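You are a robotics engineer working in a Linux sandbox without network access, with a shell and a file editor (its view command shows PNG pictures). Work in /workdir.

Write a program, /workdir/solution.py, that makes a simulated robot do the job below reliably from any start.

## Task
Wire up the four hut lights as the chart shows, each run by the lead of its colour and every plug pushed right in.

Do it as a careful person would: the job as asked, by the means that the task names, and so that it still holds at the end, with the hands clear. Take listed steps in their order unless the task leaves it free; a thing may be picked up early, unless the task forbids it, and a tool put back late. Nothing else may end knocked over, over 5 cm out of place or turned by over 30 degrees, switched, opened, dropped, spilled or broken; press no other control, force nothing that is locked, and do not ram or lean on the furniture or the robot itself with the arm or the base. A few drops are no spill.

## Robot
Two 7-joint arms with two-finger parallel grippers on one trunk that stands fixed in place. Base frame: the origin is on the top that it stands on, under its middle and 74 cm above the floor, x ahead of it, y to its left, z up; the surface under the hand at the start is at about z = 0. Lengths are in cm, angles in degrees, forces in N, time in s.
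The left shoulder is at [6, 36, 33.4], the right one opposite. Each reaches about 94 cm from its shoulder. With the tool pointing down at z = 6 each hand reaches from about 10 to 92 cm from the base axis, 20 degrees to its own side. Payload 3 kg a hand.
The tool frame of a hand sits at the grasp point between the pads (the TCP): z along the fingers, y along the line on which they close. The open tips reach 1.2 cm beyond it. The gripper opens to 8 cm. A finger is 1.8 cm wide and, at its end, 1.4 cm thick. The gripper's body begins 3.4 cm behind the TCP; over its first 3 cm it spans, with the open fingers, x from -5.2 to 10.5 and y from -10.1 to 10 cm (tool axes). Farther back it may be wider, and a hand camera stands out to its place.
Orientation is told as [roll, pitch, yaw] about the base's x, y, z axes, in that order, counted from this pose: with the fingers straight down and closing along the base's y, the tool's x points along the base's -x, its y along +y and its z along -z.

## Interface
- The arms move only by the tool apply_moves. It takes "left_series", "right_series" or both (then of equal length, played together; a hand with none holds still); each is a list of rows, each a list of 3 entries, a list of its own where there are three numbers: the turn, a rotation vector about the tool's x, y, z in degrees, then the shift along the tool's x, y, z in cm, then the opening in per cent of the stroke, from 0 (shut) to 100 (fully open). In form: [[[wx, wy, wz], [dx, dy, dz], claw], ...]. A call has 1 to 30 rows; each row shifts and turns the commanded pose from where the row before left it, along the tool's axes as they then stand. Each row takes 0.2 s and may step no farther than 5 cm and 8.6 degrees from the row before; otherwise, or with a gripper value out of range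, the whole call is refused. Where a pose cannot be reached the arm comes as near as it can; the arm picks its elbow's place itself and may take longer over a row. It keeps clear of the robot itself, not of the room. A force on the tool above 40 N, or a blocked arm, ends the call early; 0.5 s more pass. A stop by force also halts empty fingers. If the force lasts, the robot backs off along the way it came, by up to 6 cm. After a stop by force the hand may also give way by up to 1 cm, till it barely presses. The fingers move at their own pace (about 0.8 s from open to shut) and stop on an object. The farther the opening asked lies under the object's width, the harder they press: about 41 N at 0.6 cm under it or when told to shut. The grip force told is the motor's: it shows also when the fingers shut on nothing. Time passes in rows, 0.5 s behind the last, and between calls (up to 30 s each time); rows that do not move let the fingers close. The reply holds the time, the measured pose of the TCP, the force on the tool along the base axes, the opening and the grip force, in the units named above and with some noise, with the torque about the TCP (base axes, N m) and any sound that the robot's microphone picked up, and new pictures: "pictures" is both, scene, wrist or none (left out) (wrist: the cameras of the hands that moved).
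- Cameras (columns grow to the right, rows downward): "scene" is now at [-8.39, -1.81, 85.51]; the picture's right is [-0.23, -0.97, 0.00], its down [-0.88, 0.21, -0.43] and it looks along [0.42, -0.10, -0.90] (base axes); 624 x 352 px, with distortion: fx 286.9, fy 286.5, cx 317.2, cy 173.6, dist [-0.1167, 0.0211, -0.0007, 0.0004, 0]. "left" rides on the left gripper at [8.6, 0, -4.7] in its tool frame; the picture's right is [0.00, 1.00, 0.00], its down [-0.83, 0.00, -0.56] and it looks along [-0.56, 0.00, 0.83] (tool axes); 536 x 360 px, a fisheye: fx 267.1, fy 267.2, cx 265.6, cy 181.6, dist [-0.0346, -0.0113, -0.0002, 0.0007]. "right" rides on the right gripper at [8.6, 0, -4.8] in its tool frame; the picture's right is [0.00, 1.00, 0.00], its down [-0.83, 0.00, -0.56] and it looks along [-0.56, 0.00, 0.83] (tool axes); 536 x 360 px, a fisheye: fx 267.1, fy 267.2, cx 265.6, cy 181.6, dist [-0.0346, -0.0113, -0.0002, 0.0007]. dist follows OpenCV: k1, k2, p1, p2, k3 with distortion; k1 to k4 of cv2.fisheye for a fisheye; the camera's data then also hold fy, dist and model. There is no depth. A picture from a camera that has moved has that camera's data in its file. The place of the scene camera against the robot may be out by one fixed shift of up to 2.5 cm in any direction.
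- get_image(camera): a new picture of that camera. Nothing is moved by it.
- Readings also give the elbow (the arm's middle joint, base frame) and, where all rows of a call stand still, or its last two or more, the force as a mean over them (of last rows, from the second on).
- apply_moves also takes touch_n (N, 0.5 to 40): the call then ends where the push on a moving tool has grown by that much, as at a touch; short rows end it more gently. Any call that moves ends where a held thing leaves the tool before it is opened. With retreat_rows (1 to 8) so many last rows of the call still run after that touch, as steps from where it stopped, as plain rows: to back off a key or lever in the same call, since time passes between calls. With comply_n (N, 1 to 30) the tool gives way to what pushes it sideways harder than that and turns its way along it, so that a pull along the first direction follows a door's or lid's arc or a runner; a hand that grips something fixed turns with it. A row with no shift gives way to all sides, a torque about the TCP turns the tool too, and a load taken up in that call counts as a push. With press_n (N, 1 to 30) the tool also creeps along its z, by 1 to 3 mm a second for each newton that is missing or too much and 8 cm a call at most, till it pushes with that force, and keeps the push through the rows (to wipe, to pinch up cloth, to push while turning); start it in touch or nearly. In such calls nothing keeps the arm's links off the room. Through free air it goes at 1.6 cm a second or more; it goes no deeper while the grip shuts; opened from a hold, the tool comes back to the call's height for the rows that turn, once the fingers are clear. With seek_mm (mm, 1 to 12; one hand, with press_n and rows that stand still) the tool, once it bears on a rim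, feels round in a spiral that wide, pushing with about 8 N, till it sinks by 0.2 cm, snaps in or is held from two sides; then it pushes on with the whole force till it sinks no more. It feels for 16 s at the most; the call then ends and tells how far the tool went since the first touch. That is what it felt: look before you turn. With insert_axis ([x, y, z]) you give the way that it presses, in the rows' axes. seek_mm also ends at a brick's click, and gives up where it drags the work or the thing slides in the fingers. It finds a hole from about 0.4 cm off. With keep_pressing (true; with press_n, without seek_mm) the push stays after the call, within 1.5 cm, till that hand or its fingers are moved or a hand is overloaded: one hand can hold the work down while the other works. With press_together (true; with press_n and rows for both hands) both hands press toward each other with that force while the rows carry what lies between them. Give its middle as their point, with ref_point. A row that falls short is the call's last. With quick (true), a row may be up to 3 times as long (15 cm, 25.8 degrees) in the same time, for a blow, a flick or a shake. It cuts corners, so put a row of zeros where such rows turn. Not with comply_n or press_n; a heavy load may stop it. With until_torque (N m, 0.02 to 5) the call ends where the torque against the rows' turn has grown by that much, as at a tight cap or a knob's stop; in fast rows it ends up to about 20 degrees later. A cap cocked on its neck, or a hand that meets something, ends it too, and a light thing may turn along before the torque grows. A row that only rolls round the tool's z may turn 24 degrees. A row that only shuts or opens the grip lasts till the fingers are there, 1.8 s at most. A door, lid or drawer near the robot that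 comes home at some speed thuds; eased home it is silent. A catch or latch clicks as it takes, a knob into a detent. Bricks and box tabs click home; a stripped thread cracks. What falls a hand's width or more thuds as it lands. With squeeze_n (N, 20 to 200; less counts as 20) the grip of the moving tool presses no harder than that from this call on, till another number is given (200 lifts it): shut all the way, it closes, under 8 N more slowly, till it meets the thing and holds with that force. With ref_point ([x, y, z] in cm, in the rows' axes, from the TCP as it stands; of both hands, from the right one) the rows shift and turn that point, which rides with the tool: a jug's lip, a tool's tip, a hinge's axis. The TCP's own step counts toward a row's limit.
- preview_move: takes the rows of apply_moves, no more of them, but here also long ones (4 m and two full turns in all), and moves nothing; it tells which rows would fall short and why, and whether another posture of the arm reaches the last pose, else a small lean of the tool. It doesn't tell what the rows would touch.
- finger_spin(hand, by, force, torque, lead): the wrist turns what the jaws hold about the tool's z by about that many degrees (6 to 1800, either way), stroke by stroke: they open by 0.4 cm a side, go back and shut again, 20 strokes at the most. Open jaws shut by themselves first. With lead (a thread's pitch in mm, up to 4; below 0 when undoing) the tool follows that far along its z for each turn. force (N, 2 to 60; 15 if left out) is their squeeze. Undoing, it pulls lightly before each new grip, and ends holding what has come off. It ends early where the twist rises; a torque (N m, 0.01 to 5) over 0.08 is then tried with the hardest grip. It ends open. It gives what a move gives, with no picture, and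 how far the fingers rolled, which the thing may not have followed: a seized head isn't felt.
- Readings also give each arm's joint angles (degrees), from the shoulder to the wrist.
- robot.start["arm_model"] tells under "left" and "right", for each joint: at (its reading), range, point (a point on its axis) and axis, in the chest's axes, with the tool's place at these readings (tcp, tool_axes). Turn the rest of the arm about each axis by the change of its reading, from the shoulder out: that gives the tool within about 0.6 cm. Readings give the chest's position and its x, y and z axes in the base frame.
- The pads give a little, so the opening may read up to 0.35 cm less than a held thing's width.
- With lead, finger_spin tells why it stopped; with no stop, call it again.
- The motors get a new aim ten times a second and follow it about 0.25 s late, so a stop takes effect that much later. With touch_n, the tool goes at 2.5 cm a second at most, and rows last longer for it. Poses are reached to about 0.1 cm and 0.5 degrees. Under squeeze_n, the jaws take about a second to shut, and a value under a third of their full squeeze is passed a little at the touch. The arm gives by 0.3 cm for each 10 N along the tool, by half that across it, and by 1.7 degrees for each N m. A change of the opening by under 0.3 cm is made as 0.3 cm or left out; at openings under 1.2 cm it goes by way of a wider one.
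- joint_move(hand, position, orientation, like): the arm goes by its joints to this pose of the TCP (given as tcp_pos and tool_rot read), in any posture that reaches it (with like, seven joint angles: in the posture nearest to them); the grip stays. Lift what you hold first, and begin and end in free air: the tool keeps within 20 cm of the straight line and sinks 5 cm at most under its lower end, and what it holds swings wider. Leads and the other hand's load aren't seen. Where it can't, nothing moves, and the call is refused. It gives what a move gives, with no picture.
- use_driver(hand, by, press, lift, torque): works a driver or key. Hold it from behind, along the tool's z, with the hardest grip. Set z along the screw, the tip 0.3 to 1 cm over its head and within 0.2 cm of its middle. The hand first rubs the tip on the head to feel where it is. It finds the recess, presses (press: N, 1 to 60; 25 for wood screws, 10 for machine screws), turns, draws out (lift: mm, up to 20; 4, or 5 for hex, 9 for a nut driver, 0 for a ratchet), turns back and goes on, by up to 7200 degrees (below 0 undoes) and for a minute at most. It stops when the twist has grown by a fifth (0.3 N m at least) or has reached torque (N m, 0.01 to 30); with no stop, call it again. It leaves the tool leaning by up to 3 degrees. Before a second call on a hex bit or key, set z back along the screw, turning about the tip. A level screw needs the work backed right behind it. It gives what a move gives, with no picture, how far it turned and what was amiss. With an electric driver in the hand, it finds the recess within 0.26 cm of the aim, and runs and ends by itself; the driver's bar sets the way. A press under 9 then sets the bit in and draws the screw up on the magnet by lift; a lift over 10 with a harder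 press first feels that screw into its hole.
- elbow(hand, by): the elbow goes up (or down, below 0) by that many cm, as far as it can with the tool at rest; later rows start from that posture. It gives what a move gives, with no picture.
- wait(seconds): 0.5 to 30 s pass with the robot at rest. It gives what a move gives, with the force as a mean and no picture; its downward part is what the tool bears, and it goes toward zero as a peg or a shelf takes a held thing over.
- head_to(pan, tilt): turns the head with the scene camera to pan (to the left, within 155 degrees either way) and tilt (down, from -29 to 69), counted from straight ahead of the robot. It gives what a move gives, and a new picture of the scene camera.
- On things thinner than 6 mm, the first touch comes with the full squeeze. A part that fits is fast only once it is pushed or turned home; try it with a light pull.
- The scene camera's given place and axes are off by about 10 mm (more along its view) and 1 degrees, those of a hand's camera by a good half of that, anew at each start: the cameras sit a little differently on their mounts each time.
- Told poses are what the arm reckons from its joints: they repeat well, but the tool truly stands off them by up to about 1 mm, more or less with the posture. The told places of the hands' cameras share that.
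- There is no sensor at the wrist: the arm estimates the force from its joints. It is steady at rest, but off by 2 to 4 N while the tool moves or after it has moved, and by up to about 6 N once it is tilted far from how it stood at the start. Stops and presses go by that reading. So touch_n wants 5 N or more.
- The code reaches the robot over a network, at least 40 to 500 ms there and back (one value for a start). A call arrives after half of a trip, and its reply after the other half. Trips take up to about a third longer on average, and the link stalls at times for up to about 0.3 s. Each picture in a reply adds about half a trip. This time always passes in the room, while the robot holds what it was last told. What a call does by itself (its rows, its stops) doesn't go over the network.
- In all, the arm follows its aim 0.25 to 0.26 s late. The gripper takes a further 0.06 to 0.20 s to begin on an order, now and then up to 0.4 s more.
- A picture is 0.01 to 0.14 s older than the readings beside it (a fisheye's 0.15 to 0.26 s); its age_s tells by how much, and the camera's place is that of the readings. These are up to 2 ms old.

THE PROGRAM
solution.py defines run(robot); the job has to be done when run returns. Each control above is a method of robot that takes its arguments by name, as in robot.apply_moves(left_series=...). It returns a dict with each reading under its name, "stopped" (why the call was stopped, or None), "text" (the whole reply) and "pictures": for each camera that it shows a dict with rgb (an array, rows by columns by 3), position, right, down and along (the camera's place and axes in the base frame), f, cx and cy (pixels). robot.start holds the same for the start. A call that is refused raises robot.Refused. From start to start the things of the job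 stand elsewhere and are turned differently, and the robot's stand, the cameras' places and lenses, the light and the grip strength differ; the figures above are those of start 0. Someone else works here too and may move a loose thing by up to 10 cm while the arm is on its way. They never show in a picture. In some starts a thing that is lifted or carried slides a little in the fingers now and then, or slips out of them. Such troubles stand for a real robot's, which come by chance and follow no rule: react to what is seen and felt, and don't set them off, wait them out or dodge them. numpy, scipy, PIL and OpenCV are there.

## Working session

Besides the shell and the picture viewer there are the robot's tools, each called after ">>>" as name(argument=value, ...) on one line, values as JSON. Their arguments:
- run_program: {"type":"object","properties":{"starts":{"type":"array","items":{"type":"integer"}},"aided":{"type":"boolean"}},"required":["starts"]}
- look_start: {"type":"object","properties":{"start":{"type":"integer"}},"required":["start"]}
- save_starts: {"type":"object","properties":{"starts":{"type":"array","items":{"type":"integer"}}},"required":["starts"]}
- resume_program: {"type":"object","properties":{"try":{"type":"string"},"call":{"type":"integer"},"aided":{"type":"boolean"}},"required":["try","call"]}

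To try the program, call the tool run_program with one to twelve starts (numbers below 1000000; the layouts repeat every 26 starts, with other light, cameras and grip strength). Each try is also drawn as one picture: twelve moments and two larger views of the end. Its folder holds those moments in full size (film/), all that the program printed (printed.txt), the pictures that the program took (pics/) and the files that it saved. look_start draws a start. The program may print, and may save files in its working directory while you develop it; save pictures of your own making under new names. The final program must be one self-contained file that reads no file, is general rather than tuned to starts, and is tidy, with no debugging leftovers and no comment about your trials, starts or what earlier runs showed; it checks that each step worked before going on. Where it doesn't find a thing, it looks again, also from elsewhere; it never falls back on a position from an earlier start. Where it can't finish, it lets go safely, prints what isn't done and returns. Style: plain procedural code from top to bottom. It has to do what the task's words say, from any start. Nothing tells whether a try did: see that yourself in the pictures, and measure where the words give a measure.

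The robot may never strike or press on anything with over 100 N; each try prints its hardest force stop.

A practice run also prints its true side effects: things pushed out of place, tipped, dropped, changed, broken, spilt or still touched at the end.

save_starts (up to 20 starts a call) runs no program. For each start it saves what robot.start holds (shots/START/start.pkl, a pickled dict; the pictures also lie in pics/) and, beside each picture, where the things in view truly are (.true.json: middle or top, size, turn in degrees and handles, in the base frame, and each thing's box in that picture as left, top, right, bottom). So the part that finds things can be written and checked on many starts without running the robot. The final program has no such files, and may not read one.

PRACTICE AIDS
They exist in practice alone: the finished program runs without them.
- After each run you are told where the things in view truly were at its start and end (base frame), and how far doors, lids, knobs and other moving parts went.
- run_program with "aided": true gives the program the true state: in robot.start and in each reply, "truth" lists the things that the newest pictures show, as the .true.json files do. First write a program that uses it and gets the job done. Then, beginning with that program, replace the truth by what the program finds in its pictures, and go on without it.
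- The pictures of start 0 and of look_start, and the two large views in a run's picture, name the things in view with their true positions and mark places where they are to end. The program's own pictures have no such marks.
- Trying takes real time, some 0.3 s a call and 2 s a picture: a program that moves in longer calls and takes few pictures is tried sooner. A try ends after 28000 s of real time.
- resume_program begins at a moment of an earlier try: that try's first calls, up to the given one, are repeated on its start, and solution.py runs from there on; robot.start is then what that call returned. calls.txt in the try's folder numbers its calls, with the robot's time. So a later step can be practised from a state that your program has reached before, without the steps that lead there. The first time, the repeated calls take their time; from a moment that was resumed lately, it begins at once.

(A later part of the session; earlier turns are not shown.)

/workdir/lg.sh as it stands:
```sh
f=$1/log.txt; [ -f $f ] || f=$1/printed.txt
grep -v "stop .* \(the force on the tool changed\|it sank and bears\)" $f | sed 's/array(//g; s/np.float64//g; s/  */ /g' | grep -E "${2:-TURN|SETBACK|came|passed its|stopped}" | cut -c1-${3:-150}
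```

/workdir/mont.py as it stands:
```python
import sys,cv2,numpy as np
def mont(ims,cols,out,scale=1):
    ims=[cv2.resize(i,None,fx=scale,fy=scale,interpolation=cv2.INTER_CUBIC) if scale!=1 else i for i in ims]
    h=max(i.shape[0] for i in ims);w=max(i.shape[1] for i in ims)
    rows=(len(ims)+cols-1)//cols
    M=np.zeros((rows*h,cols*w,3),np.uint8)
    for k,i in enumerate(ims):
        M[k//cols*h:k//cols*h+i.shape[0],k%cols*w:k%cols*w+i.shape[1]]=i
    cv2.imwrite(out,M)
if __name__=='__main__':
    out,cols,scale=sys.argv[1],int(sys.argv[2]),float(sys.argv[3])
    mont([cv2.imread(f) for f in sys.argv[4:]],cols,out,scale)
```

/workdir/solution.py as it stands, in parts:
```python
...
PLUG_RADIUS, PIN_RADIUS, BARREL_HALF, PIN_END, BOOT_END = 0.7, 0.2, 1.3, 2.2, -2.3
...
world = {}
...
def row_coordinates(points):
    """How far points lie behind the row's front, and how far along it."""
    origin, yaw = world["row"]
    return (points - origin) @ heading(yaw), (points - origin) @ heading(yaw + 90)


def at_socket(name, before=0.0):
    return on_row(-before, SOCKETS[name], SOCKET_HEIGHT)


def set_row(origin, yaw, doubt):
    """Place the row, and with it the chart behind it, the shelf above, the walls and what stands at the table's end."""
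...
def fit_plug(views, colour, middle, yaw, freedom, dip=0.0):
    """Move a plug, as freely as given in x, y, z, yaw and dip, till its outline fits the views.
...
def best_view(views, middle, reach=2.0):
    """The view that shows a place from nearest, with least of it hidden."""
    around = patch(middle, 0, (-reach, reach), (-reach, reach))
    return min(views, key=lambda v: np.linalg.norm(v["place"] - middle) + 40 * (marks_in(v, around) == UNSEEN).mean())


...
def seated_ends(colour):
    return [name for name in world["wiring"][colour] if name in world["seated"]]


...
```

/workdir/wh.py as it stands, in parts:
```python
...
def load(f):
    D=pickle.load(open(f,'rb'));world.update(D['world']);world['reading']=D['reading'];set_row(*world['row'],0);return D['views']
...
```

>>> run_program(starts=[60047,60001,60041,60014,60021,60035,60062,60070,60050,60063,60049,60080])

```text
start 60047: the program ran to its end; ended at 1417 s after 748 calls; force stops 0; side effects: none; picture: runs/039_start60047/film.png
truly, at the start (base frame, cm): black lead middle [28.2, -24.5, 0.3]; black plug middle [26.8, 2.1, 0.7], turned 14.0 degrees; black plug middle [29.5, -51.1, 0.7], turned -176.0 degrees; yellow lead middle [36.0, -23.1, 0.3]; yellow plug middle [38.3, 3.3, 0.7], turned -16.0 degrees; yellow plug middle [36.3, -49.8, 0.7], turned -175.0 degrees; blue lead middle [33.4, -12.3, 0.3]; blue plug middle [35.9, 14.2, 0.7], turned -167.0 degrees; blue plug middle [30.8, -38.8, 0.7], turned -25.0 degrees; red lead middle [26.7, -13.3, 0.3]; red plug middle [29.9, 13.1, 0.7], turned -12.0 degrees; red plug middle [24.9, -39.9, 0.7], turned -1.0 degrees; green lead middle [20.6, -29.4, 0.3]; green plug middle [16.9, -3.0, 0.7], turned 2.0 degrees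; green plug middle [24.5, -55.7, 0.7], turned -165.0 degrees; wiring chart middle [58.3, -12.7, 13.3], turned -93.0 degrees
truly, at the end (base frame, cm): black lead middle [24.8, -5.4, 0.9]; black plug middle [38.1, -3.0, 2.6], turned 91.0 degrees; black plug middle [38.1, -10.5, 2.6], turned 97.0 degrees; yellow lead middle [24.8, -4.1, 1.2]; yellow plug middle [38.1, 6.0, 2.6], turned -90.0 degrees; yellow plug middle [38.1, -14.5, 2.6], turned -89.0 degrees; blue lead middle [26.2, -32.8, 1.3]; blue plug middle [38.1, -18.5, 2.6], turned -100.0 degrees; blue plug middle [38.1, -48.5, 2.6], turned -90.0 degrees; red lead middle [28.0, -3.9, 1.5]; red plug middle [38.1, 15.0, 2.6], turned -87.0 degrees; red plug middle [38.1, -22.5, 2.6], turned 120.0 degrees; green lead middle [24.3, -32.0, 0.8]; green plug middle [38.1, -26.5, 2.6], turned 89.0 degrees; green plug middle [38.1, -38.5, 2.6], turned -82.0 degrees
All ten plugs are pushed right in.

start 60001: the program ran to its end; ended at 1271 s after 634 calls; force stops 1, the hardest at 40 N; side effects: none; picture: runs/039_start60001/film.png
truly, at the start (base frame, cm): black lead middle [26.4, -16.9, 0.3]; black plug middle [27.2, 9.7, 0.7], turned -2.0 degrees; black plug middle [25.8, -43.5, 0.7], turned 179.0 degrees; yellow lead middle [35.7, -17.8, 0.3]; yellow plug middle [34.9, 8.8, 0.7], turned -15.0 degrees; yellow plug middle [36.6, -44.4, 0.7], turned -123.0 degrees; blue lead middle [29.6, -1.8, 0.3]; blue plug middle [29.5, 24.8, 0.7], turned -21.0 degrees; blue plug middle [29.6, -28.4, 0.7], turned -50.0 degrees; red lead middle [20.5, -3.1, 0.3]; red plug middle [17.2, 23.1, 0.7], turned -176.0 degrees; red plug middle [24.5, -29.2, 0.7], turned 5.0 degrees; green lead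 middle [20.2, -12.4, 0.3]; green plug middle [22.7, 14.0, 0.7], turned -1.0 degrees; wiring chart middle [60.7, -11.1, 13.3], turned -97.0 degrees
truly, at the end (base frame, cm): black lead middle [24.7, 5.6, 0.9]; black plug middle [38.1, 7.0, 2.6], turned -86.0 degrees; black plug middle [38.1, -0.5, 2.6], turned -88.0 degrees; yellow lead middle [24.8, 6.0, 1.0]; yellow plug middle [38.0, 16.0, 2.6], turned -94.0 degrees; yellow plug middle [38.1, -4.5, 2.6], turned -95.0 degrees; blue lead middle [26.2, -23.0, 1.1]; blue plug middle [38.1, -8.5, 2.6], turned 87.0 degrees; blue plug middle [38.1, -38.5, 2.6], turned -90.0 degrees; red lead middle [28.0, 6.0, 1.4]; red plug middle [38.1, 25.0, 2.6], turned 85.0 degrees; red plug middle [38.1, -12.5, 2.7], turned 105.0 degrees; green lead middle [24.3, -22.4, 0.9]; green plug middle [38.1, -16.5, 2.6], turned 89.0 degrees; green plug middle [38.1, -28.5, 2.6], turned 96.0 degrees
All ten plugs are pushed right in.

start 60041: the program ran to its end; ended at 1287 s after 667 calls; force stops 0; side effects: none; picture: runs/039_start60041/film.png
truly, at the start (base frame, cm): black lead middle [36.2, -25.5, 0.3]; black plug middle [35.9, 1.1, 0.7], turned 0.0 degrees; black plug middle [36.6, -52.2, 0.7], turned -178.0 degrees; yellow lead middle [29.5, -18.6, 0.3]; yellow plug middle [33.6, 7.6, 0.7], turned 172.0 degrees; yellow plug middle [26.0, -44.9, 0.7], turned -9.0 degrees; blue lead middle [30.9, -18.2, 0.3]; blue plug middle [29.8, 7.7, 0.7], turned 169.0 degrees; blue plug middle [31.6, -44.5, 0.7], turned 1.0 degrees; red lead middle [23.2, -1.1, 0.3]; red plug middle [21.2, 25.5, 0.7], turned -5.0 degrees; red plug middle [25.3, -27.6, 0.7], turned -7.0 degrees; green lead middle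 [18.6, -10.8, 0.3]; green plug middle [17.9, 15.8, 0.7], turned -4.0 degrees; green plug middle [19.4, -37.4, 0.7], turned -172.0 degrees; wiring chart middle [61.0, -11.6, 13.3], turned -86.0 degrees
truly, at the end (base frame, cm): black lead middle [24.9, 1.4, 0.8]; black plug middle [38.1, 2.1, 2.6], turned -92.0 degrees; black plug middle [38.1, -5.5, 2.6], turned -95.0 degrees; yellow lead middle [24.8, 0.8, 1.0]; yellow plug middle [38.1, 11.0, 2.6], turned 95.0 degrees; yellow plug middle [38.1, -9.5, 2.6], turned 97.0 degrees; blue lead middle [26.1, -28.3, 1.1]; blue plug middle [38.1, -13.5, 2.6], turned 87.0 degrees; blue plug middle [38.0, -43.5, 2.5], turned -80.0 degrees; red lead middle [28.0, 1.2, 1.4]; red plug middle [38.1, 20.0, 2.6], turned 84.0 degrees; red plug middle [38.1, -17.5, 2.7], turned 146.0 degrees; green lead middle [24.3, -27.7, 0.9]; green plug middle [38.1, -21.5, 2.6], turned 88.0 degrees; green plug middle [38.1, -33.5, 2.6], turned -78.0 degrees
All ten plugs are pushed right in.

start 60014: the program ran to its end; ended at 1020 s after 623 calls; force stops 0; side effects: none; picture: runs/039_start60014/film.png
truly, at the start (base frame, cm): black lead middle [27.8, -18.6, 0.3]; black plug middle [28.2, 8.0, 0.7], turned -2.0 degrees; black plug middle [27.4, -45.2, 0.7], turned 180.0 degrees; yellow lead middle [34.6, -23.6, 0.3]; yellow plug middle [35.4, 2.2, 0.7], turned -168.0 degrees; yellow plug middle [32.2, -49.6, 0.7], turned 4.0 degrees; blue lead middle [33.6, -10.5, 0.3]; blue plug middle [32.1, 16.1, 0.7], turned -176.0 degrees; blue plug middle [35.1, -37.0, 0.7], turned 3.0 degrees; red lead middle [22.7, -6.4, 0.3]; red plug middle [22.5, 20.2, 0.7], turned -7.0 degrees; red plug middle [23.1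, -33.1, 0.7], turned -9.0 degrees; green lead middle [20.4, -21.1, 0.3]; green plug middle [18.8, 5.5, 0.7], turned -2.0 degrees; green plug middle [22.1, -47.7, 0.7], turned -170.0 degrees; wiring chart middle [61.1, -11.7, 13.3], turned -92.0 degrees
truly, at the end (base frame, cm): black lead middle [24.6, -0.4, 0.9]; black plug middle [38.1, 2.0, 2.6], turned 78.0 degrees; black plug middle [38.1, -5.5, 2.6], turned -90.0 degrees; yellow lead middle [24.8, 1.4, 1.0]; yellow plug middle [38.1, 11.0, 2.6], turned 90.0 degrees; yellow plug middle [38.1, -9.5, 2.6], turned 99.0 degrees; blue lead middle [26.1, -28.5, 1.2]; blue plug middle [38.1, -13.5, 2.6], turned 72.0 degrees; blue plug middle [38.1, -43.5, 2.6], turned -96.0 degrees; red lead middle [27.9, 1.2, 1.4]; red plug middle [38.1, 20.0, 2.6], turned -94.0 degrees; red plug middle [38.1, -17.5, 2.6], turned -87.0 degrees; green lead middle [24.3, -27.5, 0.9]; green plug middle [38.1, -21.5, 2.6], turned 87.0 degrees; green plug middle [38.1, -33.5, 2.6], turned -90.0 degrees
All ten plugs are pushed right in.

start 60021: the program ran to its end; ended at 1123 s after 684 calls; force stops 0; side effects: none; picture: runs/039_start60021/film.png
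truly, at the start (base frame, cm): black lead middle [28.1, -24.5, 0.3]; black plug middle [26.8, 2.1, 0.7], turned 14.0 degrees; black plug middle [29.5, -51.1, 0.7], turned -176.0 degrees; yellow lead middle [36.0, -23.2, 0.3]; yellow plug middle [38.3, 3.3, 0.7], turned -16.0 degrees; yellow plug middle [36.3, -49.8, 0.7], turned -175.0 degrees; blue lead middle [33.4, -12.3, 0.3]; blue plug middle [35.9, 14.2, 0.7], turned -167.0 degrees; blue plug middle [30.8, -38.8, 0.7], turned -25.0 degrees; red lead middle [26.7, -13.4, 0.3]; red plug middle [29.9, 13.1, 0.7], turned -12.0 degrees; red plug middle [24.9, -39.9, 0.7], turned -1.0 degrees; green lead middle [20.6, -29.4, 0.3]; green plug middle [16.9, -3.0, 0.7], turned 2.0 degrees; green plug middle [24.5, -55.7, 0.7], turned -165.0 degrees; wiring chart middle [58.3, -12.8, 13.3], turned -93.0 degrees
truly, at the end (base frame, cm): black lead middle [24.6, -5.1, 0.9]; black plug middle [38.1, -3.0, 2.6], turned 91.0 degrees; black plug middle [38.1, -10.5, 2.6], turned 90.0 degrees; yellow lead middle [24.8, -3.8, 1.1]; yellow plug middle [38.1, 6.0, 2.6], turned -93.0 degrees; yellow plug middle [38.1, -14.5, 2.6], turned -90.0 degrees; blue lead middle [26.3, -32.1, 1.2]; blue plug middle [38.1, -18.5, 2.6], turned 90.0 degrees; blue plug middle [38.0, -48.5, 2.7], turned 92.0 degrees; red lead middle [27.9, -3.7, 1.5]; red plug middle [38.1, 15.0, 2.6], turned -86.0 degrees; red plug middle [38.1, -22.5, 2.6], turned 101.0 degrees; green lead middle [24.3, -32.2, 0.9]; green plug middle [38.1, -26.5, 2.6], turned -92.0 degrees; green plug middle [38.1, -38.5, 2.6], turned -106.0 degrees
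All ten plugs are pushed right in.

start 60035: the program ran to its end; ended at 1155 s after 715 calls; force stops 0; side effects: none; picture: runs/039_start60035/film.png
truly, at the start (base frame, cm): black lead middle [29.8, -3.6, 0.3]; black plug middle [31.1, 22.9, 0.7], turned -2.0 degrees; black plug middle [28.1, -30.0, 0.7], turned -171.0 degrees; yellow lead middle [35.0, -20.2, 0.3]; yellow plug middle [32.7, 6.3, 0.7], turned -16.0 degrees; yellow plug middle [37.2, -46.8, 0.7], turned -121.0 degrees; blue lead middle [29.0, -11.3, 0.3]; blue plug middle [28.7, 14.6, 0.7], turned -16.0 degrees; blue plug middle [30.1, -37.6, 0.7], turned 179.0 degrees; red lead middle [25.9, -17.9, 0.3]; red plug middle [25.5, 8.7, 0.7], turned -9.0 degrees; red plug middle [26.3, -44.6, 0.7], turned -10.0 degrees; green lead middle [16.8, -16.5, 0.3]; green plug middle [16.8, 10.1, 0.7], turned -5.0 degrees; green plug middle [16.9, -43.1, 0.7], turned -174.0 degrees; wiring chart middle [60.1, -9.2, 13.3], turned -84.0 degrees
truly, at the end (base frame, cm): black lead middle [24.6, -0.6, 0.9]; black plug middle [38.1, 2.0, 2.6], turned 79.0 degrees; black plug middle [38.1, -5.5, 2.6], turned -93.0 degrees; yellow lead middle [24.8, 1.2, 1.0]; yellow plug middle [38.1, 11.0, 2.6], turned 92.0 degrees; yellow plug middle [38.1, -9.5, 2.6], turned 98.0 degrees; blue lead middle [26.1, -28.4, 1.2]; blue plug middle [38.1, -13.5, 2.6], turned 90.0 degrees; blue plug middle [38.1, -43.5, 2.7], turned -96.0 degrees; red lead middle [27.9, 1.2, 1.4]; red plug middle [38.1, 20.0, 2.6], turned -73.0 degrees; red plug middle [38.1, -17.5, 2.6], turned -125.0 degrees; green lead middle [24.3, -27.6, 1.0]; green plug middle [38.1, -21.5, 2.6], turned -78.0 degrees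; green plug middle [38.1, -33.5, 2.6], turned -89.0 degrees
All ten plugs are pushed right in.

start 60062: the program ran to its end; ended at 1351 s after 738 calls; force stops 0; side effects: none; picture: runs/039_start60062/film.png
truly, at the start (base frame, cm): black lead middle [26.0, -22.2, 0.3]; black plug middle [26.5, 4.4, 0.7], turned -2.0 degrees; black plug middle [25.7, -48.9, 0.7], turned 180.0 degrees; yellow lead middle [33.2, -19.6, 0.3]; yellow plug middle [32.0, 6.7, 0.7], turned 16.0 degrees; yellow plug middle [35.7, -45.8, 0.7], turned -163.0 degrees; blue lead middle [35.8, -0.4, 0.3]; blue plug middle [35.5, 26.2, 0.7], turned -8.0 degrees; blue plug middle [37.6, -26.9, 0.7], turned -34.0 degrees; red lead middle [30.9, -9.7, 0.4]; red plug middle [24.7, 16.1, 0.7], turned -166.0 degrees; red plug middle [36.6, -35.5, 0.7], turned 7.0 degrees; green lead middle [32.1, -7.5, 0.3]; green plug middle [33.1, 19.1, 0.7], turned -5.0 degrees; green plug middle [31.8, -34.1, 0.7], turned -169.0 degrees; wiring chart middle [59.6, -21.2, 13.3], turned -90.0 degrees
truly, at the end (base frame, cm): black lead middle [24.8, -2.5, 1.2]; black plug middle [38.1, 2.0, 2.6], turned -90.0 degrees; black plug middle [37.8, -5.4, 2.6], turned -93.0 degrees; yellow lead middle [24.8, 0.6, 1.1]; yellow plug middle [38.1, 11.0, 2.6], turned 87.0 degrees; yellow plug middle [38.1, -9.5, 2.6], turned 99.0 degrees; blue lead middle [26.1, -28.7, 1.1]; blue plug middle [38.1, -13.5, 2.6], turned 89.0 degrees; blue plug middle [38.1, -43.5, 2.6], turned -90.0 degrees; red lead middle [28.5, 0.5, 1.7]; red plug middle [38.1, 20.0, 2.6], turned 91.0 degrees; red plug middle [38.1, -17.5, 2.5], turned 96.0 degrees; green lead middle [24.3, -27.5, 0.9]; green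 plug middle [38.1, -21.5, 2.6], turned 90.0 degrees; green plug middle [38.1, -33.5, 2.6], turned -102.0 degrees
All ten plugs are pushed right in.

start 60070: the program ran to its end; ended at 1053 s after 610 calls; force stops 0; side effects: none; picture: runs/039_start60070/film.png
truly, at the start (base frame, cm): black lead middle [27.4, -16.8, 0.3]; black plug middle [26.4, 9.9, 0.7], turned 2.0 degrees; black plug middle [28.6, -43.4, 0.7], turned -177.0 degrees; yellow lead middle [33.4, -16.4, 0.3]; yellow plug middle [33.0, 10.2, 0.7], turned -15.0 degrees; yellow plug middle [33.8, -43.0, 0.7], turned -134.0 degrees; blue lead middle [30.0, -4.5, 0.3]; blue plug middle [28.6, 22.1, 0.7], turned -14.0 degrees; blue plug middle [31.2, -31.1, 0.7], turned -52.0 degrees; red lead middle [23.8, -4.9, 0.3]; red plug middle [24.4, 21.7, 0.7], turned -9.0 degrees; red plug middle [23.3, -31.5, 0.7], turned -11.0 degrees; green lead middle [20.0, -17.9, 0.3]; green plug middle [16.2, 8.5, 0.7], turned 3.0 degrees; green plug middle [23.8, -44.3, 0.7], turned -166.0 degrees; wiring chart middle [62.6, -23.6, 13.3], turned -88.0 degrees
truly, at the end (base frame, cm): black lead middle [25.0, -2.1, 1.3]; black plug middle [38.1, 2.0, 2.6], turned 96.0 degrees; black plug middle [38.1, -5.5, 2.6], turned -90.0 degrees; yellow lead middle [24.9, 1.1, 0.9]; yellow plug middle [38.1, 11.0, 2.6], turned -89.0 degrees; yellow plug middle [38.1, -9.5, 2.6], turned 112.0 degrees; blue lead middle [26.2, -28.6, 1.1]; blue plug middle [38.1, -13.5, 2.6], turned -87.0 degrees; blue plug middle [38.1, -43.5, 2.6], turned -89.0 degrees; red lead middle [28.0, 1.2, 1.4]; red plug middle [38.1, 20.0, 2.6], turned -73.0 degrees; red plug middle [38.1, -17.5, 2.6], turned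 153.0 degrees; green lead middle [24.3, -27.5, 0.9]; green plug middle [38.1, -21.5, 2.7], turned 78.0 degrees; green plug middle [38.1, -33.5, 2.6], turned 57.0 degrees
All ten plugs are pushed right in.

start 60050: the program ran to its end; ended at 1002 s after 622 calls; force stops 0; side effects: none; picture: runs/039_start60050/film.png
truly, at the start (base frame, cm): black lead middle [29.1, -18.9, 0.3]; black plug middle [27.3, 7.4, 0.7], turned 177.0 degrees; black plug middle [30.1, -45.2, 0.7], turned -2.0 degrees; yellow lead middle [36.5, -15.9, 0.3]; yellow plug middle [36.4, 10.7, 0.7], turned -17.0 degrees; yellow plug middle [36.7, -42.5, 0.7], turned -124.0 degrees; blue lead middle [29.3, -15.7, 0.3]; blue plug middle [31.0, 10.6, 0.7], turned 175.0 degrees; blue plug middle [25.0, -41.8, 0.7], turned 2.0 degrees; red lead middle [23.0, -1.4, 0.3]; red plug middle [27.4, 24.7, 0.7], turned 172.0 degrees; red plug middle [18.2, -27.2, 0.7], turned 4.0 degrees; green lead middle [24.3, -27.3, 0.3]; green plug middle [18.8, -1.3, 0.7], turned 6.0 degrees; green plug middle [29.7, -53.3, 0.7], turned -171.0 degrees; wiring chart middle [62.0, -19.2, 13.3], turned -87.0 degrees
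truly, at the end (base frame, cm): black lead middle [24.6, -0.7, 0.9]; black plug middle [38.1, 2.0, 2.6], turned 84.0 degrees; black plug middle [38.1, -5.5, 2.6], turned 95.0 degrees; yellow lead middle [24.8, 1.2, 1.0]; yellow plug middle [38.1, 11.0, 2.6], turned 95.0 degrees; yellow plug middle [38.1, -9.5, 2.6], turned 105.0 degrees; blue lead middle [26.1, -28.6, 1.1]; blue plug middle [38.1, -13.5, 2.6], turned 88.0 degrees; blue plug middle [38.1, -43.5, 2.6], turned -85.0 degrees; red lead middle [27.9, 1.2, 1.4]; red plug middle [38.1, 20.0, 2.6], turned 77.0 degrees; red plug middle [38.1, -17.5, 2.6], turned 116.0 degrees; green lead middle [24.4, -27.5, 0.9]; green plug middle [38.1, -21.5, 2.6], turned -83.0 degrees; green plug middle [38.1, -33.5, 2.6], turned 28.0 degrees
All ten plugs are pushed right in.

start 60063: the program ran to its end; ended at 998 s after 604 calls; force stops 0; side effects: none; picture: runs/039_start60063/film.png
truly, at the start (base frame, cm): black lead middle [29.5, -13.7, 0.7]; black plug middle [26.2, 12.5, 0.7], turned -174.0 degrees; black plug middle [28.4, -39.9, 0.7], turned -7.0 degrees; yellow lead middle [30.5, -18.1, 0.3]; yellow plug middle [32.2, 7.6, 0.7], turned 8.0 degrees; yellow plug middle [25.7, -43.7, 0.7], turned -178.0 degrees; blue lead middle [37.3, -14.8, 0.3]; blue plug middle [37.2, 11.8, 0.7], turned -18.0 degrees; blue plug middle [37.3, -41.4, 0.7], turned -47.0 degrees; red lead middle [25.1, 2.2, 0.3]; red plug middle [25.3, 28.9, 0.7], turned -10.0 degrees; red plug middle [25.0, -24.4, 0.7], turned -10.0 degrees; green lead middle [29.7, -10.2, 0.3]; green plug middle [28.6, 16.4, 0.7], turned 1.0 degrees; green plug middle [30.1, -36.8, 0.7], turned 179.0 degrees; wiring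 chart middle [59.1, -5.9, 13.3], turned -88.0 degrees
truly, at the end (base frame, cm): black lead middle [24.5, -0.8, 0.8]; black plug middle [38.1, 2.0, 2.6], turned 90.0 degrees; black plug middle [38.1, -5.5, 2.6], turned 95.0 degrees; yellow lead middle [25.2, 2.6, 1.0]; yellow plug middle [38.1, 11.0, 2.6], turned -88.0 degrees; yellow plug middle [38.1, -9.5, 2.6], turned -90.0 degrees; blue lead middle [26.2, -28.5, 1.1]; blue plug middle [38.1, -13.5, 2.6], turned -84.0 degrees; blue plug middle [38.1, -43.5, 2.6], turned -91.0 degrees; red lead middle [27.9, 1.2, 1.4]; red plug middle [38.1, 20.0, 2.6], turned -142.0 degrees; red plug middle [38.1, -17.5, 2.6], turned -88.0 degrees; green lead middle [24.3, -27.3, 0.9]; green plug middle [38.1, -21.5, 2.6], turned 73.0 degrees; green plug middle [38.1, -33.5, 2.6], turned -94.0 degrees
All ten plugs are pushed right in.

start 60049: the program ran to its end; ended at 1306 s after 666 calls; force stops 0; side effects: none; picture: runs/039_start60049/film.png
truly, at the start (base frame, cm): black lead middle [23.3, -23.3, 0.3]; black plug middle [11.5, 0.4, 0.7], turned 25.0 degrees; black plug middle [29.6, -48.4, 0.7], turned 180.0 degrees; yellow lead middle [34.4, -16.4, 0.3]; yellow plug middle [31.9, 9.9, 0.7], turned 16.0 degrees; yellow plug middle [33.4, -42.9, 0.7], turned 177.0 degrees; blue lead middle [37.0, 1.3, 0.3]; blue plug middle [37.2, 27.9, 0.7], turned -131.0 degrees; blue plug middle [36.5, -25.3, 0.7], turned -6.0 degrees; red lead middle [31.7, -14.2, 0.4]; red plug middle [28.6, 11.9, 0.7], turned -177.0 degrees; red plug middle [32.6, -40.1, 0.7], turned -10.0 degrees; green lead middle [16.4, -13.5, 0.3]; green plug middle [16.4, 13.1, 0.7], turned -3.0 degrees; green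 plug middle [16.5, -40.2, 0.7], turned -178.0 degrees; wiring chart middle [62.1, -13.9, 13.3], turned -92.0 degrees
truly, at the end (base frame, cm): black lead middle [29.3, 4.8, 1.0]; black plug middle [38.1, 2.0, 2.6], turned -91.0 degrees; black plug middle [38.1, -5.5, 2.6], turned -90.0 degrees; yellow lead middle [24.9, 1.3, 0.9]; yellow plug middle [38.1, 11.0, 2.6], turned 90.0 degrees; yellow plug middle [38.1, -9.5, 2.7], turned -162.0 degrees; blue lead middle [26.4, -27.6, 1.1]; blue plug middle [38.1, -13.5, 2.6], turned 107.0 degrees; blue plug middle [38.1, -43.5, 2.6], turned -90.0 degrees; red lead middle [27.9, 1.2, 1.3]; red plug middle [38.1, 20.0, 2.6], turned 81.0 degrees; red plug middle [38.1, -17.5, 2.6], turned 81.0 degrees; green lead middle [24.3, -27.3, 0.8]; green plug middle [38.1, -21.4, 2.5], turned 98.0 degrees; green plug middle [38.1, -33.5, 2.6], turned -88.0 degrees
All ten plugs are pushed right in.

start 60080: the program ran to its end; ended at 1742 s after 1002 calls; force stops 1, the hardest at 40 N; side effects: none; picture: runs/039_start60080/film.png
truly, at the start (base frame, cm): black lead middle [25.5, -19.4, 0.3]; black plug middle [26.0, 7.2, 0.7], turned -6.0 degrees; black plug middle [24.9, -46.1, 0.7], turned -177.0 degrees; yellow lead middle [34.3, -18.5, 0.4]; yellow plug middle [28.0, 7.2, 0.7], turned 16.0 degrees; yellow plug middle [37.4, -44.8, 0.7], turned -175.0 degrees; blue lead middle [32.7, -14.1, 0.3]; blue plug middle [37.2, 12.0, 0.7], turned -6.0 degrees; blue plug middle [29.7, -40.4, 0.7], turned 179.0 degrees; red lead middle [30.1, -6.2, 0.3]; red plug middle [35.7, 19.8, 0.7], turned -32.0 degrees; red plug middle [21.1, -30.8, 0.7], turned 1.0 degrees; green lead middle [20.0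, -22.8, 0.3]; green plug middle [21.0, 3.8, 0.7], turned -7.0 degrees; green plug middle [19.1, -49.4, 0.7], turned -178.0 degrees; wiring chart middle [62.8, -7.4, 13.3], turned -91.0 degrees
truly, at the end (base frame, cm): black lead middle [31.1, 5.0, 1.6]; black plug middle [38.1, 2.0, 2.7], turned -77.0 degrees; black plug middle [38.1, -5.4, 2.6], turned -93.0 degrees; yellow lead middle [31.6, 5.8, 2.5]; yellow plug middle [38.1, 11.0, 2.6], turned 90.0 degrees; yellow plug middle [38.1, -9.5, 2.6], turned 87.0 degrees; blue lead middle [26.1, -28.0, 1.3]; blue plug middle [38.1, -13.5, 2.6], turned 90.0 degrees; blue plug middle [38.1, -43.5, 2.6], turned 90.0 degrees; red lead middle [28.4, 0.9, 1.3]; red plug middle [38.1, 20.0, 2.6], turned -91.0 degrees; red plug middle [38.1, -17.5, 2.6], turned -89.0 degrees; green lead middle [24.3, -27.7, 0.9]; green plug middle [38.1, -21.5, 2.6], turned 89.0 degrees; green plug middle [38.1, -33.5, 2.7], turned -119.0 degrees
All ten plugs are pushed right in.
```

```bash
cd /workdir; sh lg.sh runs/039_start60062 "TURN|SETBACK|press again|WIDE|stop |seek|straighten|shut" 150 | tail -48
```

```text
415 TURN 5 green [ 31.6 -27.4] -85 left green hut turn 40 tilt 30 tips 0.12 cost 1.64 cpu 0.8
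441 shut 1.27 [ 31.12 -26.83 1.56]
451 seek 20 [ 37.15 -33.5 3.51] 1.27 [-3.4 0. 0.6] SNAP
469 TURN 6 green [26.8 13. ] 90 right 4 turn 0 tilt 12 tips 0.12 cost 1.34 cpu 1.7
493 shut 1.24 [26.87 12.51 1.43]
507 seek 20 [ 37.6 -21.34 3.32] 1.24 [ 0.6 -1.6 -0.7] SNAP
529 TURN 7 blue [36.8 32.4] -79 left blue hut turn 0 tilt 30 tips 0.12 cost 2.90 cpu 1.5
561 shut 1.27 [36.62 33.08 1.54]
583 seek 20 [ 37.45 -43.23 3.41] 1.27 [-0.6 -0.3 1.8] SNAP
601 TURN 8 blue [21.5 2.1] 92 right 2 turn 20 tilt 12 tips 0.12 cost 1.52 cpu 3.0
624 shut 1.24 [21.58 1.6 1.46]
640 seek 20 [ 37.54 -13.43 3.36] 1.24 [ 0.4 -0.3 -0.8] SNAP
662 TURN 9 black [30.1 36.7] -90 left IN turn 0 tilt 12 tips 0.12 cost 2.26 cpu 1.7
692 shut 1.24 [30.06 37.13 1.45]
709 seek 20 [37.81 -5.48 3.4 ] 1.24 [-1.9 -0.4 0.4] SNAP
731 TURN 10 black [24.5 41.9] 90 right cells turn 40 tilt 30 tips 0.33 cost 3.42 cpu 2.0
755 shut 1.19 [24.92 41.35 1.88]
773 seek 20 [36.78 2.26 3.99] 0.22 [-3. -1.1 1.2] 
776 straighten 16 [36.82 2.52 3.79] 0.22 [-15.9 0.4 5.8] 
779 straighten 16 [36.82 2.29 3.77] 0.22 [-17.4 -0.6 9.2] 
782 straighten 20 [36.84 2.44 3.71] 0.22 [-20.3 0. 13.2] 
785 straighten 20 [36.8 2.52 3.66] 0.22 [-17.6 3.3 22.4] 
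786 shut 0.22 [35.78 1.84 2.72]
787 SETBACK it did not go in
811 TURN 11 black [36. -1.4] -88 left tow cord [18.6 7.3] to [ 19.4 -19.6] turn -59 tilt 8 tips -0.05 cost 7.97 cpu 0.9
837 shut 0.27 [18.81 7.33 1.35]
867 TURN 12 black [28.7 9.5] 98 left cells turn -20 tilt 30 tips 0.12 cost 1.17 cpu 0.9
882 SETBACK it no longer lies there
911 TURN 13 black [33.3 38.6] 27 right cells turn 0 tilt 12 tips 0.12 cost 1.48 cpu 1.3
936 shut 1.24 [33.02 38.38 1.43]
952 seek 20 [37.67 2.02 3.33] 1.24 [0.2 0.4 0. ] SNAP
974 TURN 14 red [35. 12.7] 83 left tow plug [35. 12.7] to [ 40.2 101.5] turn -40 tilt 30 tips 0.33 cost 3.84 cpu 1.5
1006 shut 1.24 [34.37 12.24 1.85]
1046 TURN 15 yellow [38.4 43.3] -100 left 1 turn 0 tilt 12 tips 0.12 cost 1.25 cpu 3.3
1071 shut 1.27 [38.56 43.75 1.42]
1092 seek 20 [37.79 -9.47 3.36] 1.27 [-2.1 0. 2. ] SNAP
1112 TURN 16 yellow [32.2 36. ] 73 right yellow hut turn -20 tilt 30 tips 0.12 cost 1.68 cpu 1.1
1135 shut 1.27 [31.79 35.42 1.63]
1148 seek 20 [37.22 11.21 3.56] 1.27 [-1.8 -1.3 -0.7] SNAP
1171 TURN 17 red [31.5 41.6] -103 left 3 turn 0 tilt 30 tips 0.12 cost 2.10 cpu 1.9
1182 SETBACK the right arm found no way
1208 TURN 18 red [31.5 41.5] -102 left 3 turn 0 tilt 12 tips 0.12 cost 3.48 cpu 2.1
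1234 shut 1.24 [31.56 41.92 1.58]
1255 seek 20 [ 37.78 -17.47 3.24] 1.24 [-0.7 0.7 2. ] 
1258 straighten 16 [ 37.93 -17.5 3.26] 1.24 [-16. 2.3 0.5] SNAP
1279 TURN 19 red [25.5 25.2] 79 left red hut turn 20 tilt 30 tips 0.12 cost 1.42 cpu 1.1
1298 shut 1.27 [25.44 24.61 1.61]
1314 seek 20 [37.27 20.11 3.54] 1.27 [-2.6 0.9 1.7] SNAP
```

```bash
cd /workdir && python - <<'E'
import cv2,glob
from mont import mont
F=sorted(glob.glob('runs/039_start60062/turn*.png'));mont([cv2.imread(f)[:,-988:] for f in F[-12:]],3,'v/a.png',0.6)
E
```

```text
(no output)
```

View /workdir/v/a.png

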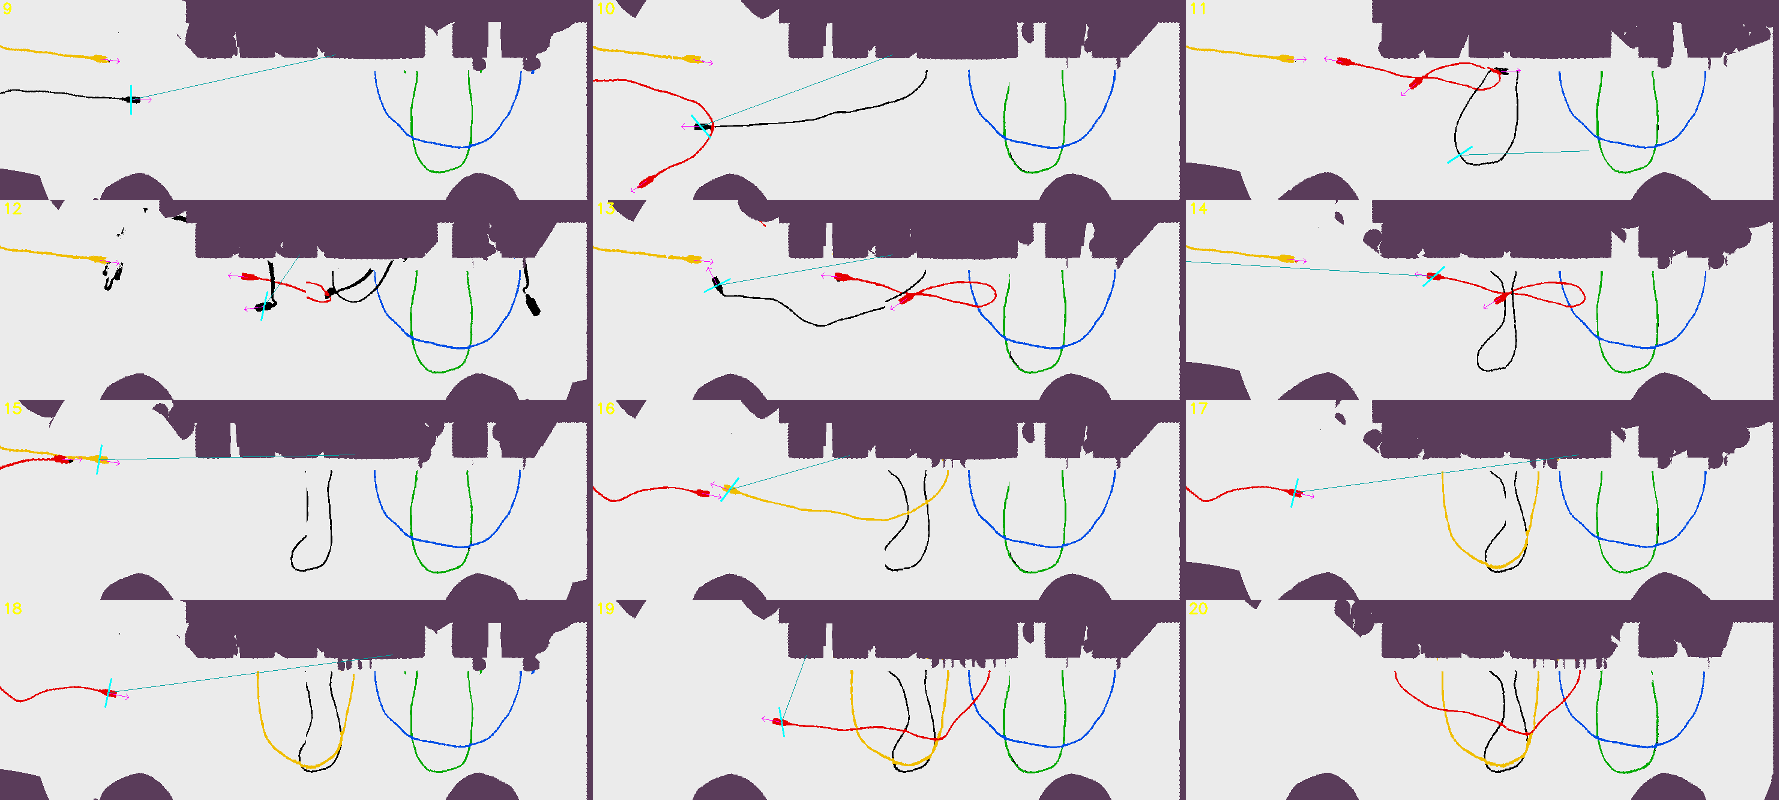

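```bash
cd /workdir && cat > st.py <<'E'
import sys,glob,pickle
exec(open('/workdir/solution.py').read())
dbg=lambda *a:None
ALL=[]
for d in sorted(glob.glob('runs/039_*')):
    M={}
    for f in sorted(glob.glob(d+'/turn*.pkl'))[6:]:
        D=pickle.load(open(f,'rb'));world.update(D['world']);world['reading']=D['reading'];set_row(*world['row'],0)
        for c in world['wiring']:
            for name in seated_ends(c):
                view = best_view(D['views'], at_socket(name, 2.8))
                m,_,fit=fit_plug([view], c, at_socket(name, BARREL_HALF), world['row'][1], [1, 0.3, 0, 0, 0])
                M.setdefault(name,[]).append(-row_coordinates(m)[0]-BARREL_HALF if fit>0.5 else np.nan)
    print(d[-5:],' '.join('%s %.2f~%.2f(%d)'%(k[:5],np.nanmedian(v),np.nanstd(v),np.isnan(v).sum()) for k,v in M.items()))
    if '60062' in d: print(np.round(M['IN'],2))
E
python st.py 2>/dev/null
```

```text
60001 green -0.10~0.05(0) 4 -0.07~0.03(0) blue  -0.10~0.04(0) 2 -0.06~0.04(3) IN -0.14~0.13(0) cells -0.13~0.06(1) 1 -0.10~0.20(1) yello -0.13~0.23(1) 3 -0.10~0.04(0) red h 0.05~0.00(0)
60014 green -0.11~0.07(0) 4 -0.12~0.04(0) blue  -0.10~0.05(2) 2 -0.12~0.07(0) IN -0.12~0.05(3) cells -0.16~0.03(0) 1 -0.13~0.05(1) yello -0.14~0.06(0) 3 -0.15~0.08(0) red h -0.23~0.00(0)
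60021 4 -0.04~0.07(0) green -0.03~0.06(0) blue  0.05~0.08(0) 2 -0.08~0.06(1) IN -0.04~0.06(0) cells -0.09~0.03(0) 1 -0.05~0.02(0) yello 0.01~0.04(0) 3 -0.08~0.00(1) red h -0.07~0.00(0)
60035 green 0.02~0.06(0) 4 0.03~0.08(2) blue  0.01~0.07(0) 2 0.03~0.07(0) IN -0.08~0.05(2) cells 0.01~0.07(0) 1 0.05~0.07(1) yello 0.01~0.05(1) 3 -0.03~0.12(0) red h 0.06~0.00(0)
60041 green -0.10~0.06(1) 4 -0.18~0.06(0) blue  0.07~0.06(3) 2 -0.14~0.05(1) IN -0.21~0.06(3) cells -0.17~0.06(0) 1 -0.11~0.05(1) yello -0.10~0.06(0) 3 -0.15~0.09(0) red h -0.24~0.00(0)
60047 green -0.09~0.06(0) 4 -0.08~0.05(1) blue  -0.13~0.06(0) 2 -0.12~0.07(0) IN -0.13~0.03(3) cells -0.15~0.04(0) 1 -0.10~0.00(2) yello -0.07~0.05(0) 3 -0.10~0.00(1) red h -0.10~0.00(0)
60049 green -0.06~0.09(0) 4 -0.04~0.05(0) blue  -0.09~0.08(1) 2 -0.11~0.03(0) IN -0.16~0.06(2) cells -0.18~0.07(0) 1 -0.12~0.00(3) yello -0.21~0.06(0) 3 -0.08~0.03(0) red h nan~nan(1)
60050 green -0.01~0.06(0) 4 -0.01~0.04(0) blue  -0.03~0.02(3) 2 -0.03~0.05(1) IN -0.07~0.04(2) cells -0.02~0.03(0) 1 -0.03~0.02(0) yello 0.00~0.02(0) 3 -0.06~0.01(0) red h nan~nan(1)
60062 green -0.11~0.07(0) 4 -0.15~0.07(0) blue  -0.09~0.03(5) 2 -0.12~0.05(1) IN -0.04~0.22(5) cells -0.21~0.06(0) 1 -0.10~0.03(0) yello -0.20~0.13(0) 3 -0.01~0.02(0) red h -0.15~0.00(0)
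[  nan -0.17 -0.09  0.08  0.     nan   nan  0.04 -0.56   nan   nan]
60063 green -0.03~0.04(1) 4 -0.05~0.02(0) blue  0.02~0.03(1) 2 -0.06~0.02(0) IN -0.15~0.06(2) cells -0.12~0.26(0) 1 -0.05~0.02(1) yello -0.05~0.03(0) 3 -0.04~0.00(1) red h -0.09~0.00(0)
60070 green 0.00~0.07(2) 4 -0.13~0.10(2) blue  0.11~0.06(3) 2 -0.07~0.08(1) IN -0.02~0.01(5) cells -0.15~0.10(0) 1 -0.07~0.02(1) yello -0.49~0.17(1) 3 nan~nan(2) red h -0.47~0.00(0)
60080 green -0.30~0.03(0) 4 -0.22~0.06(7) blue  -0.28~0.05(1) 2 -0.18~0.05(5) IN -0.18~0.04(0) cells -0.17~0.05(0) yello -0.09~0.05(1) 1 -0.19~0.03(1) 3 -0.22~0.00(1) red h -0.08~0.00(0)
```

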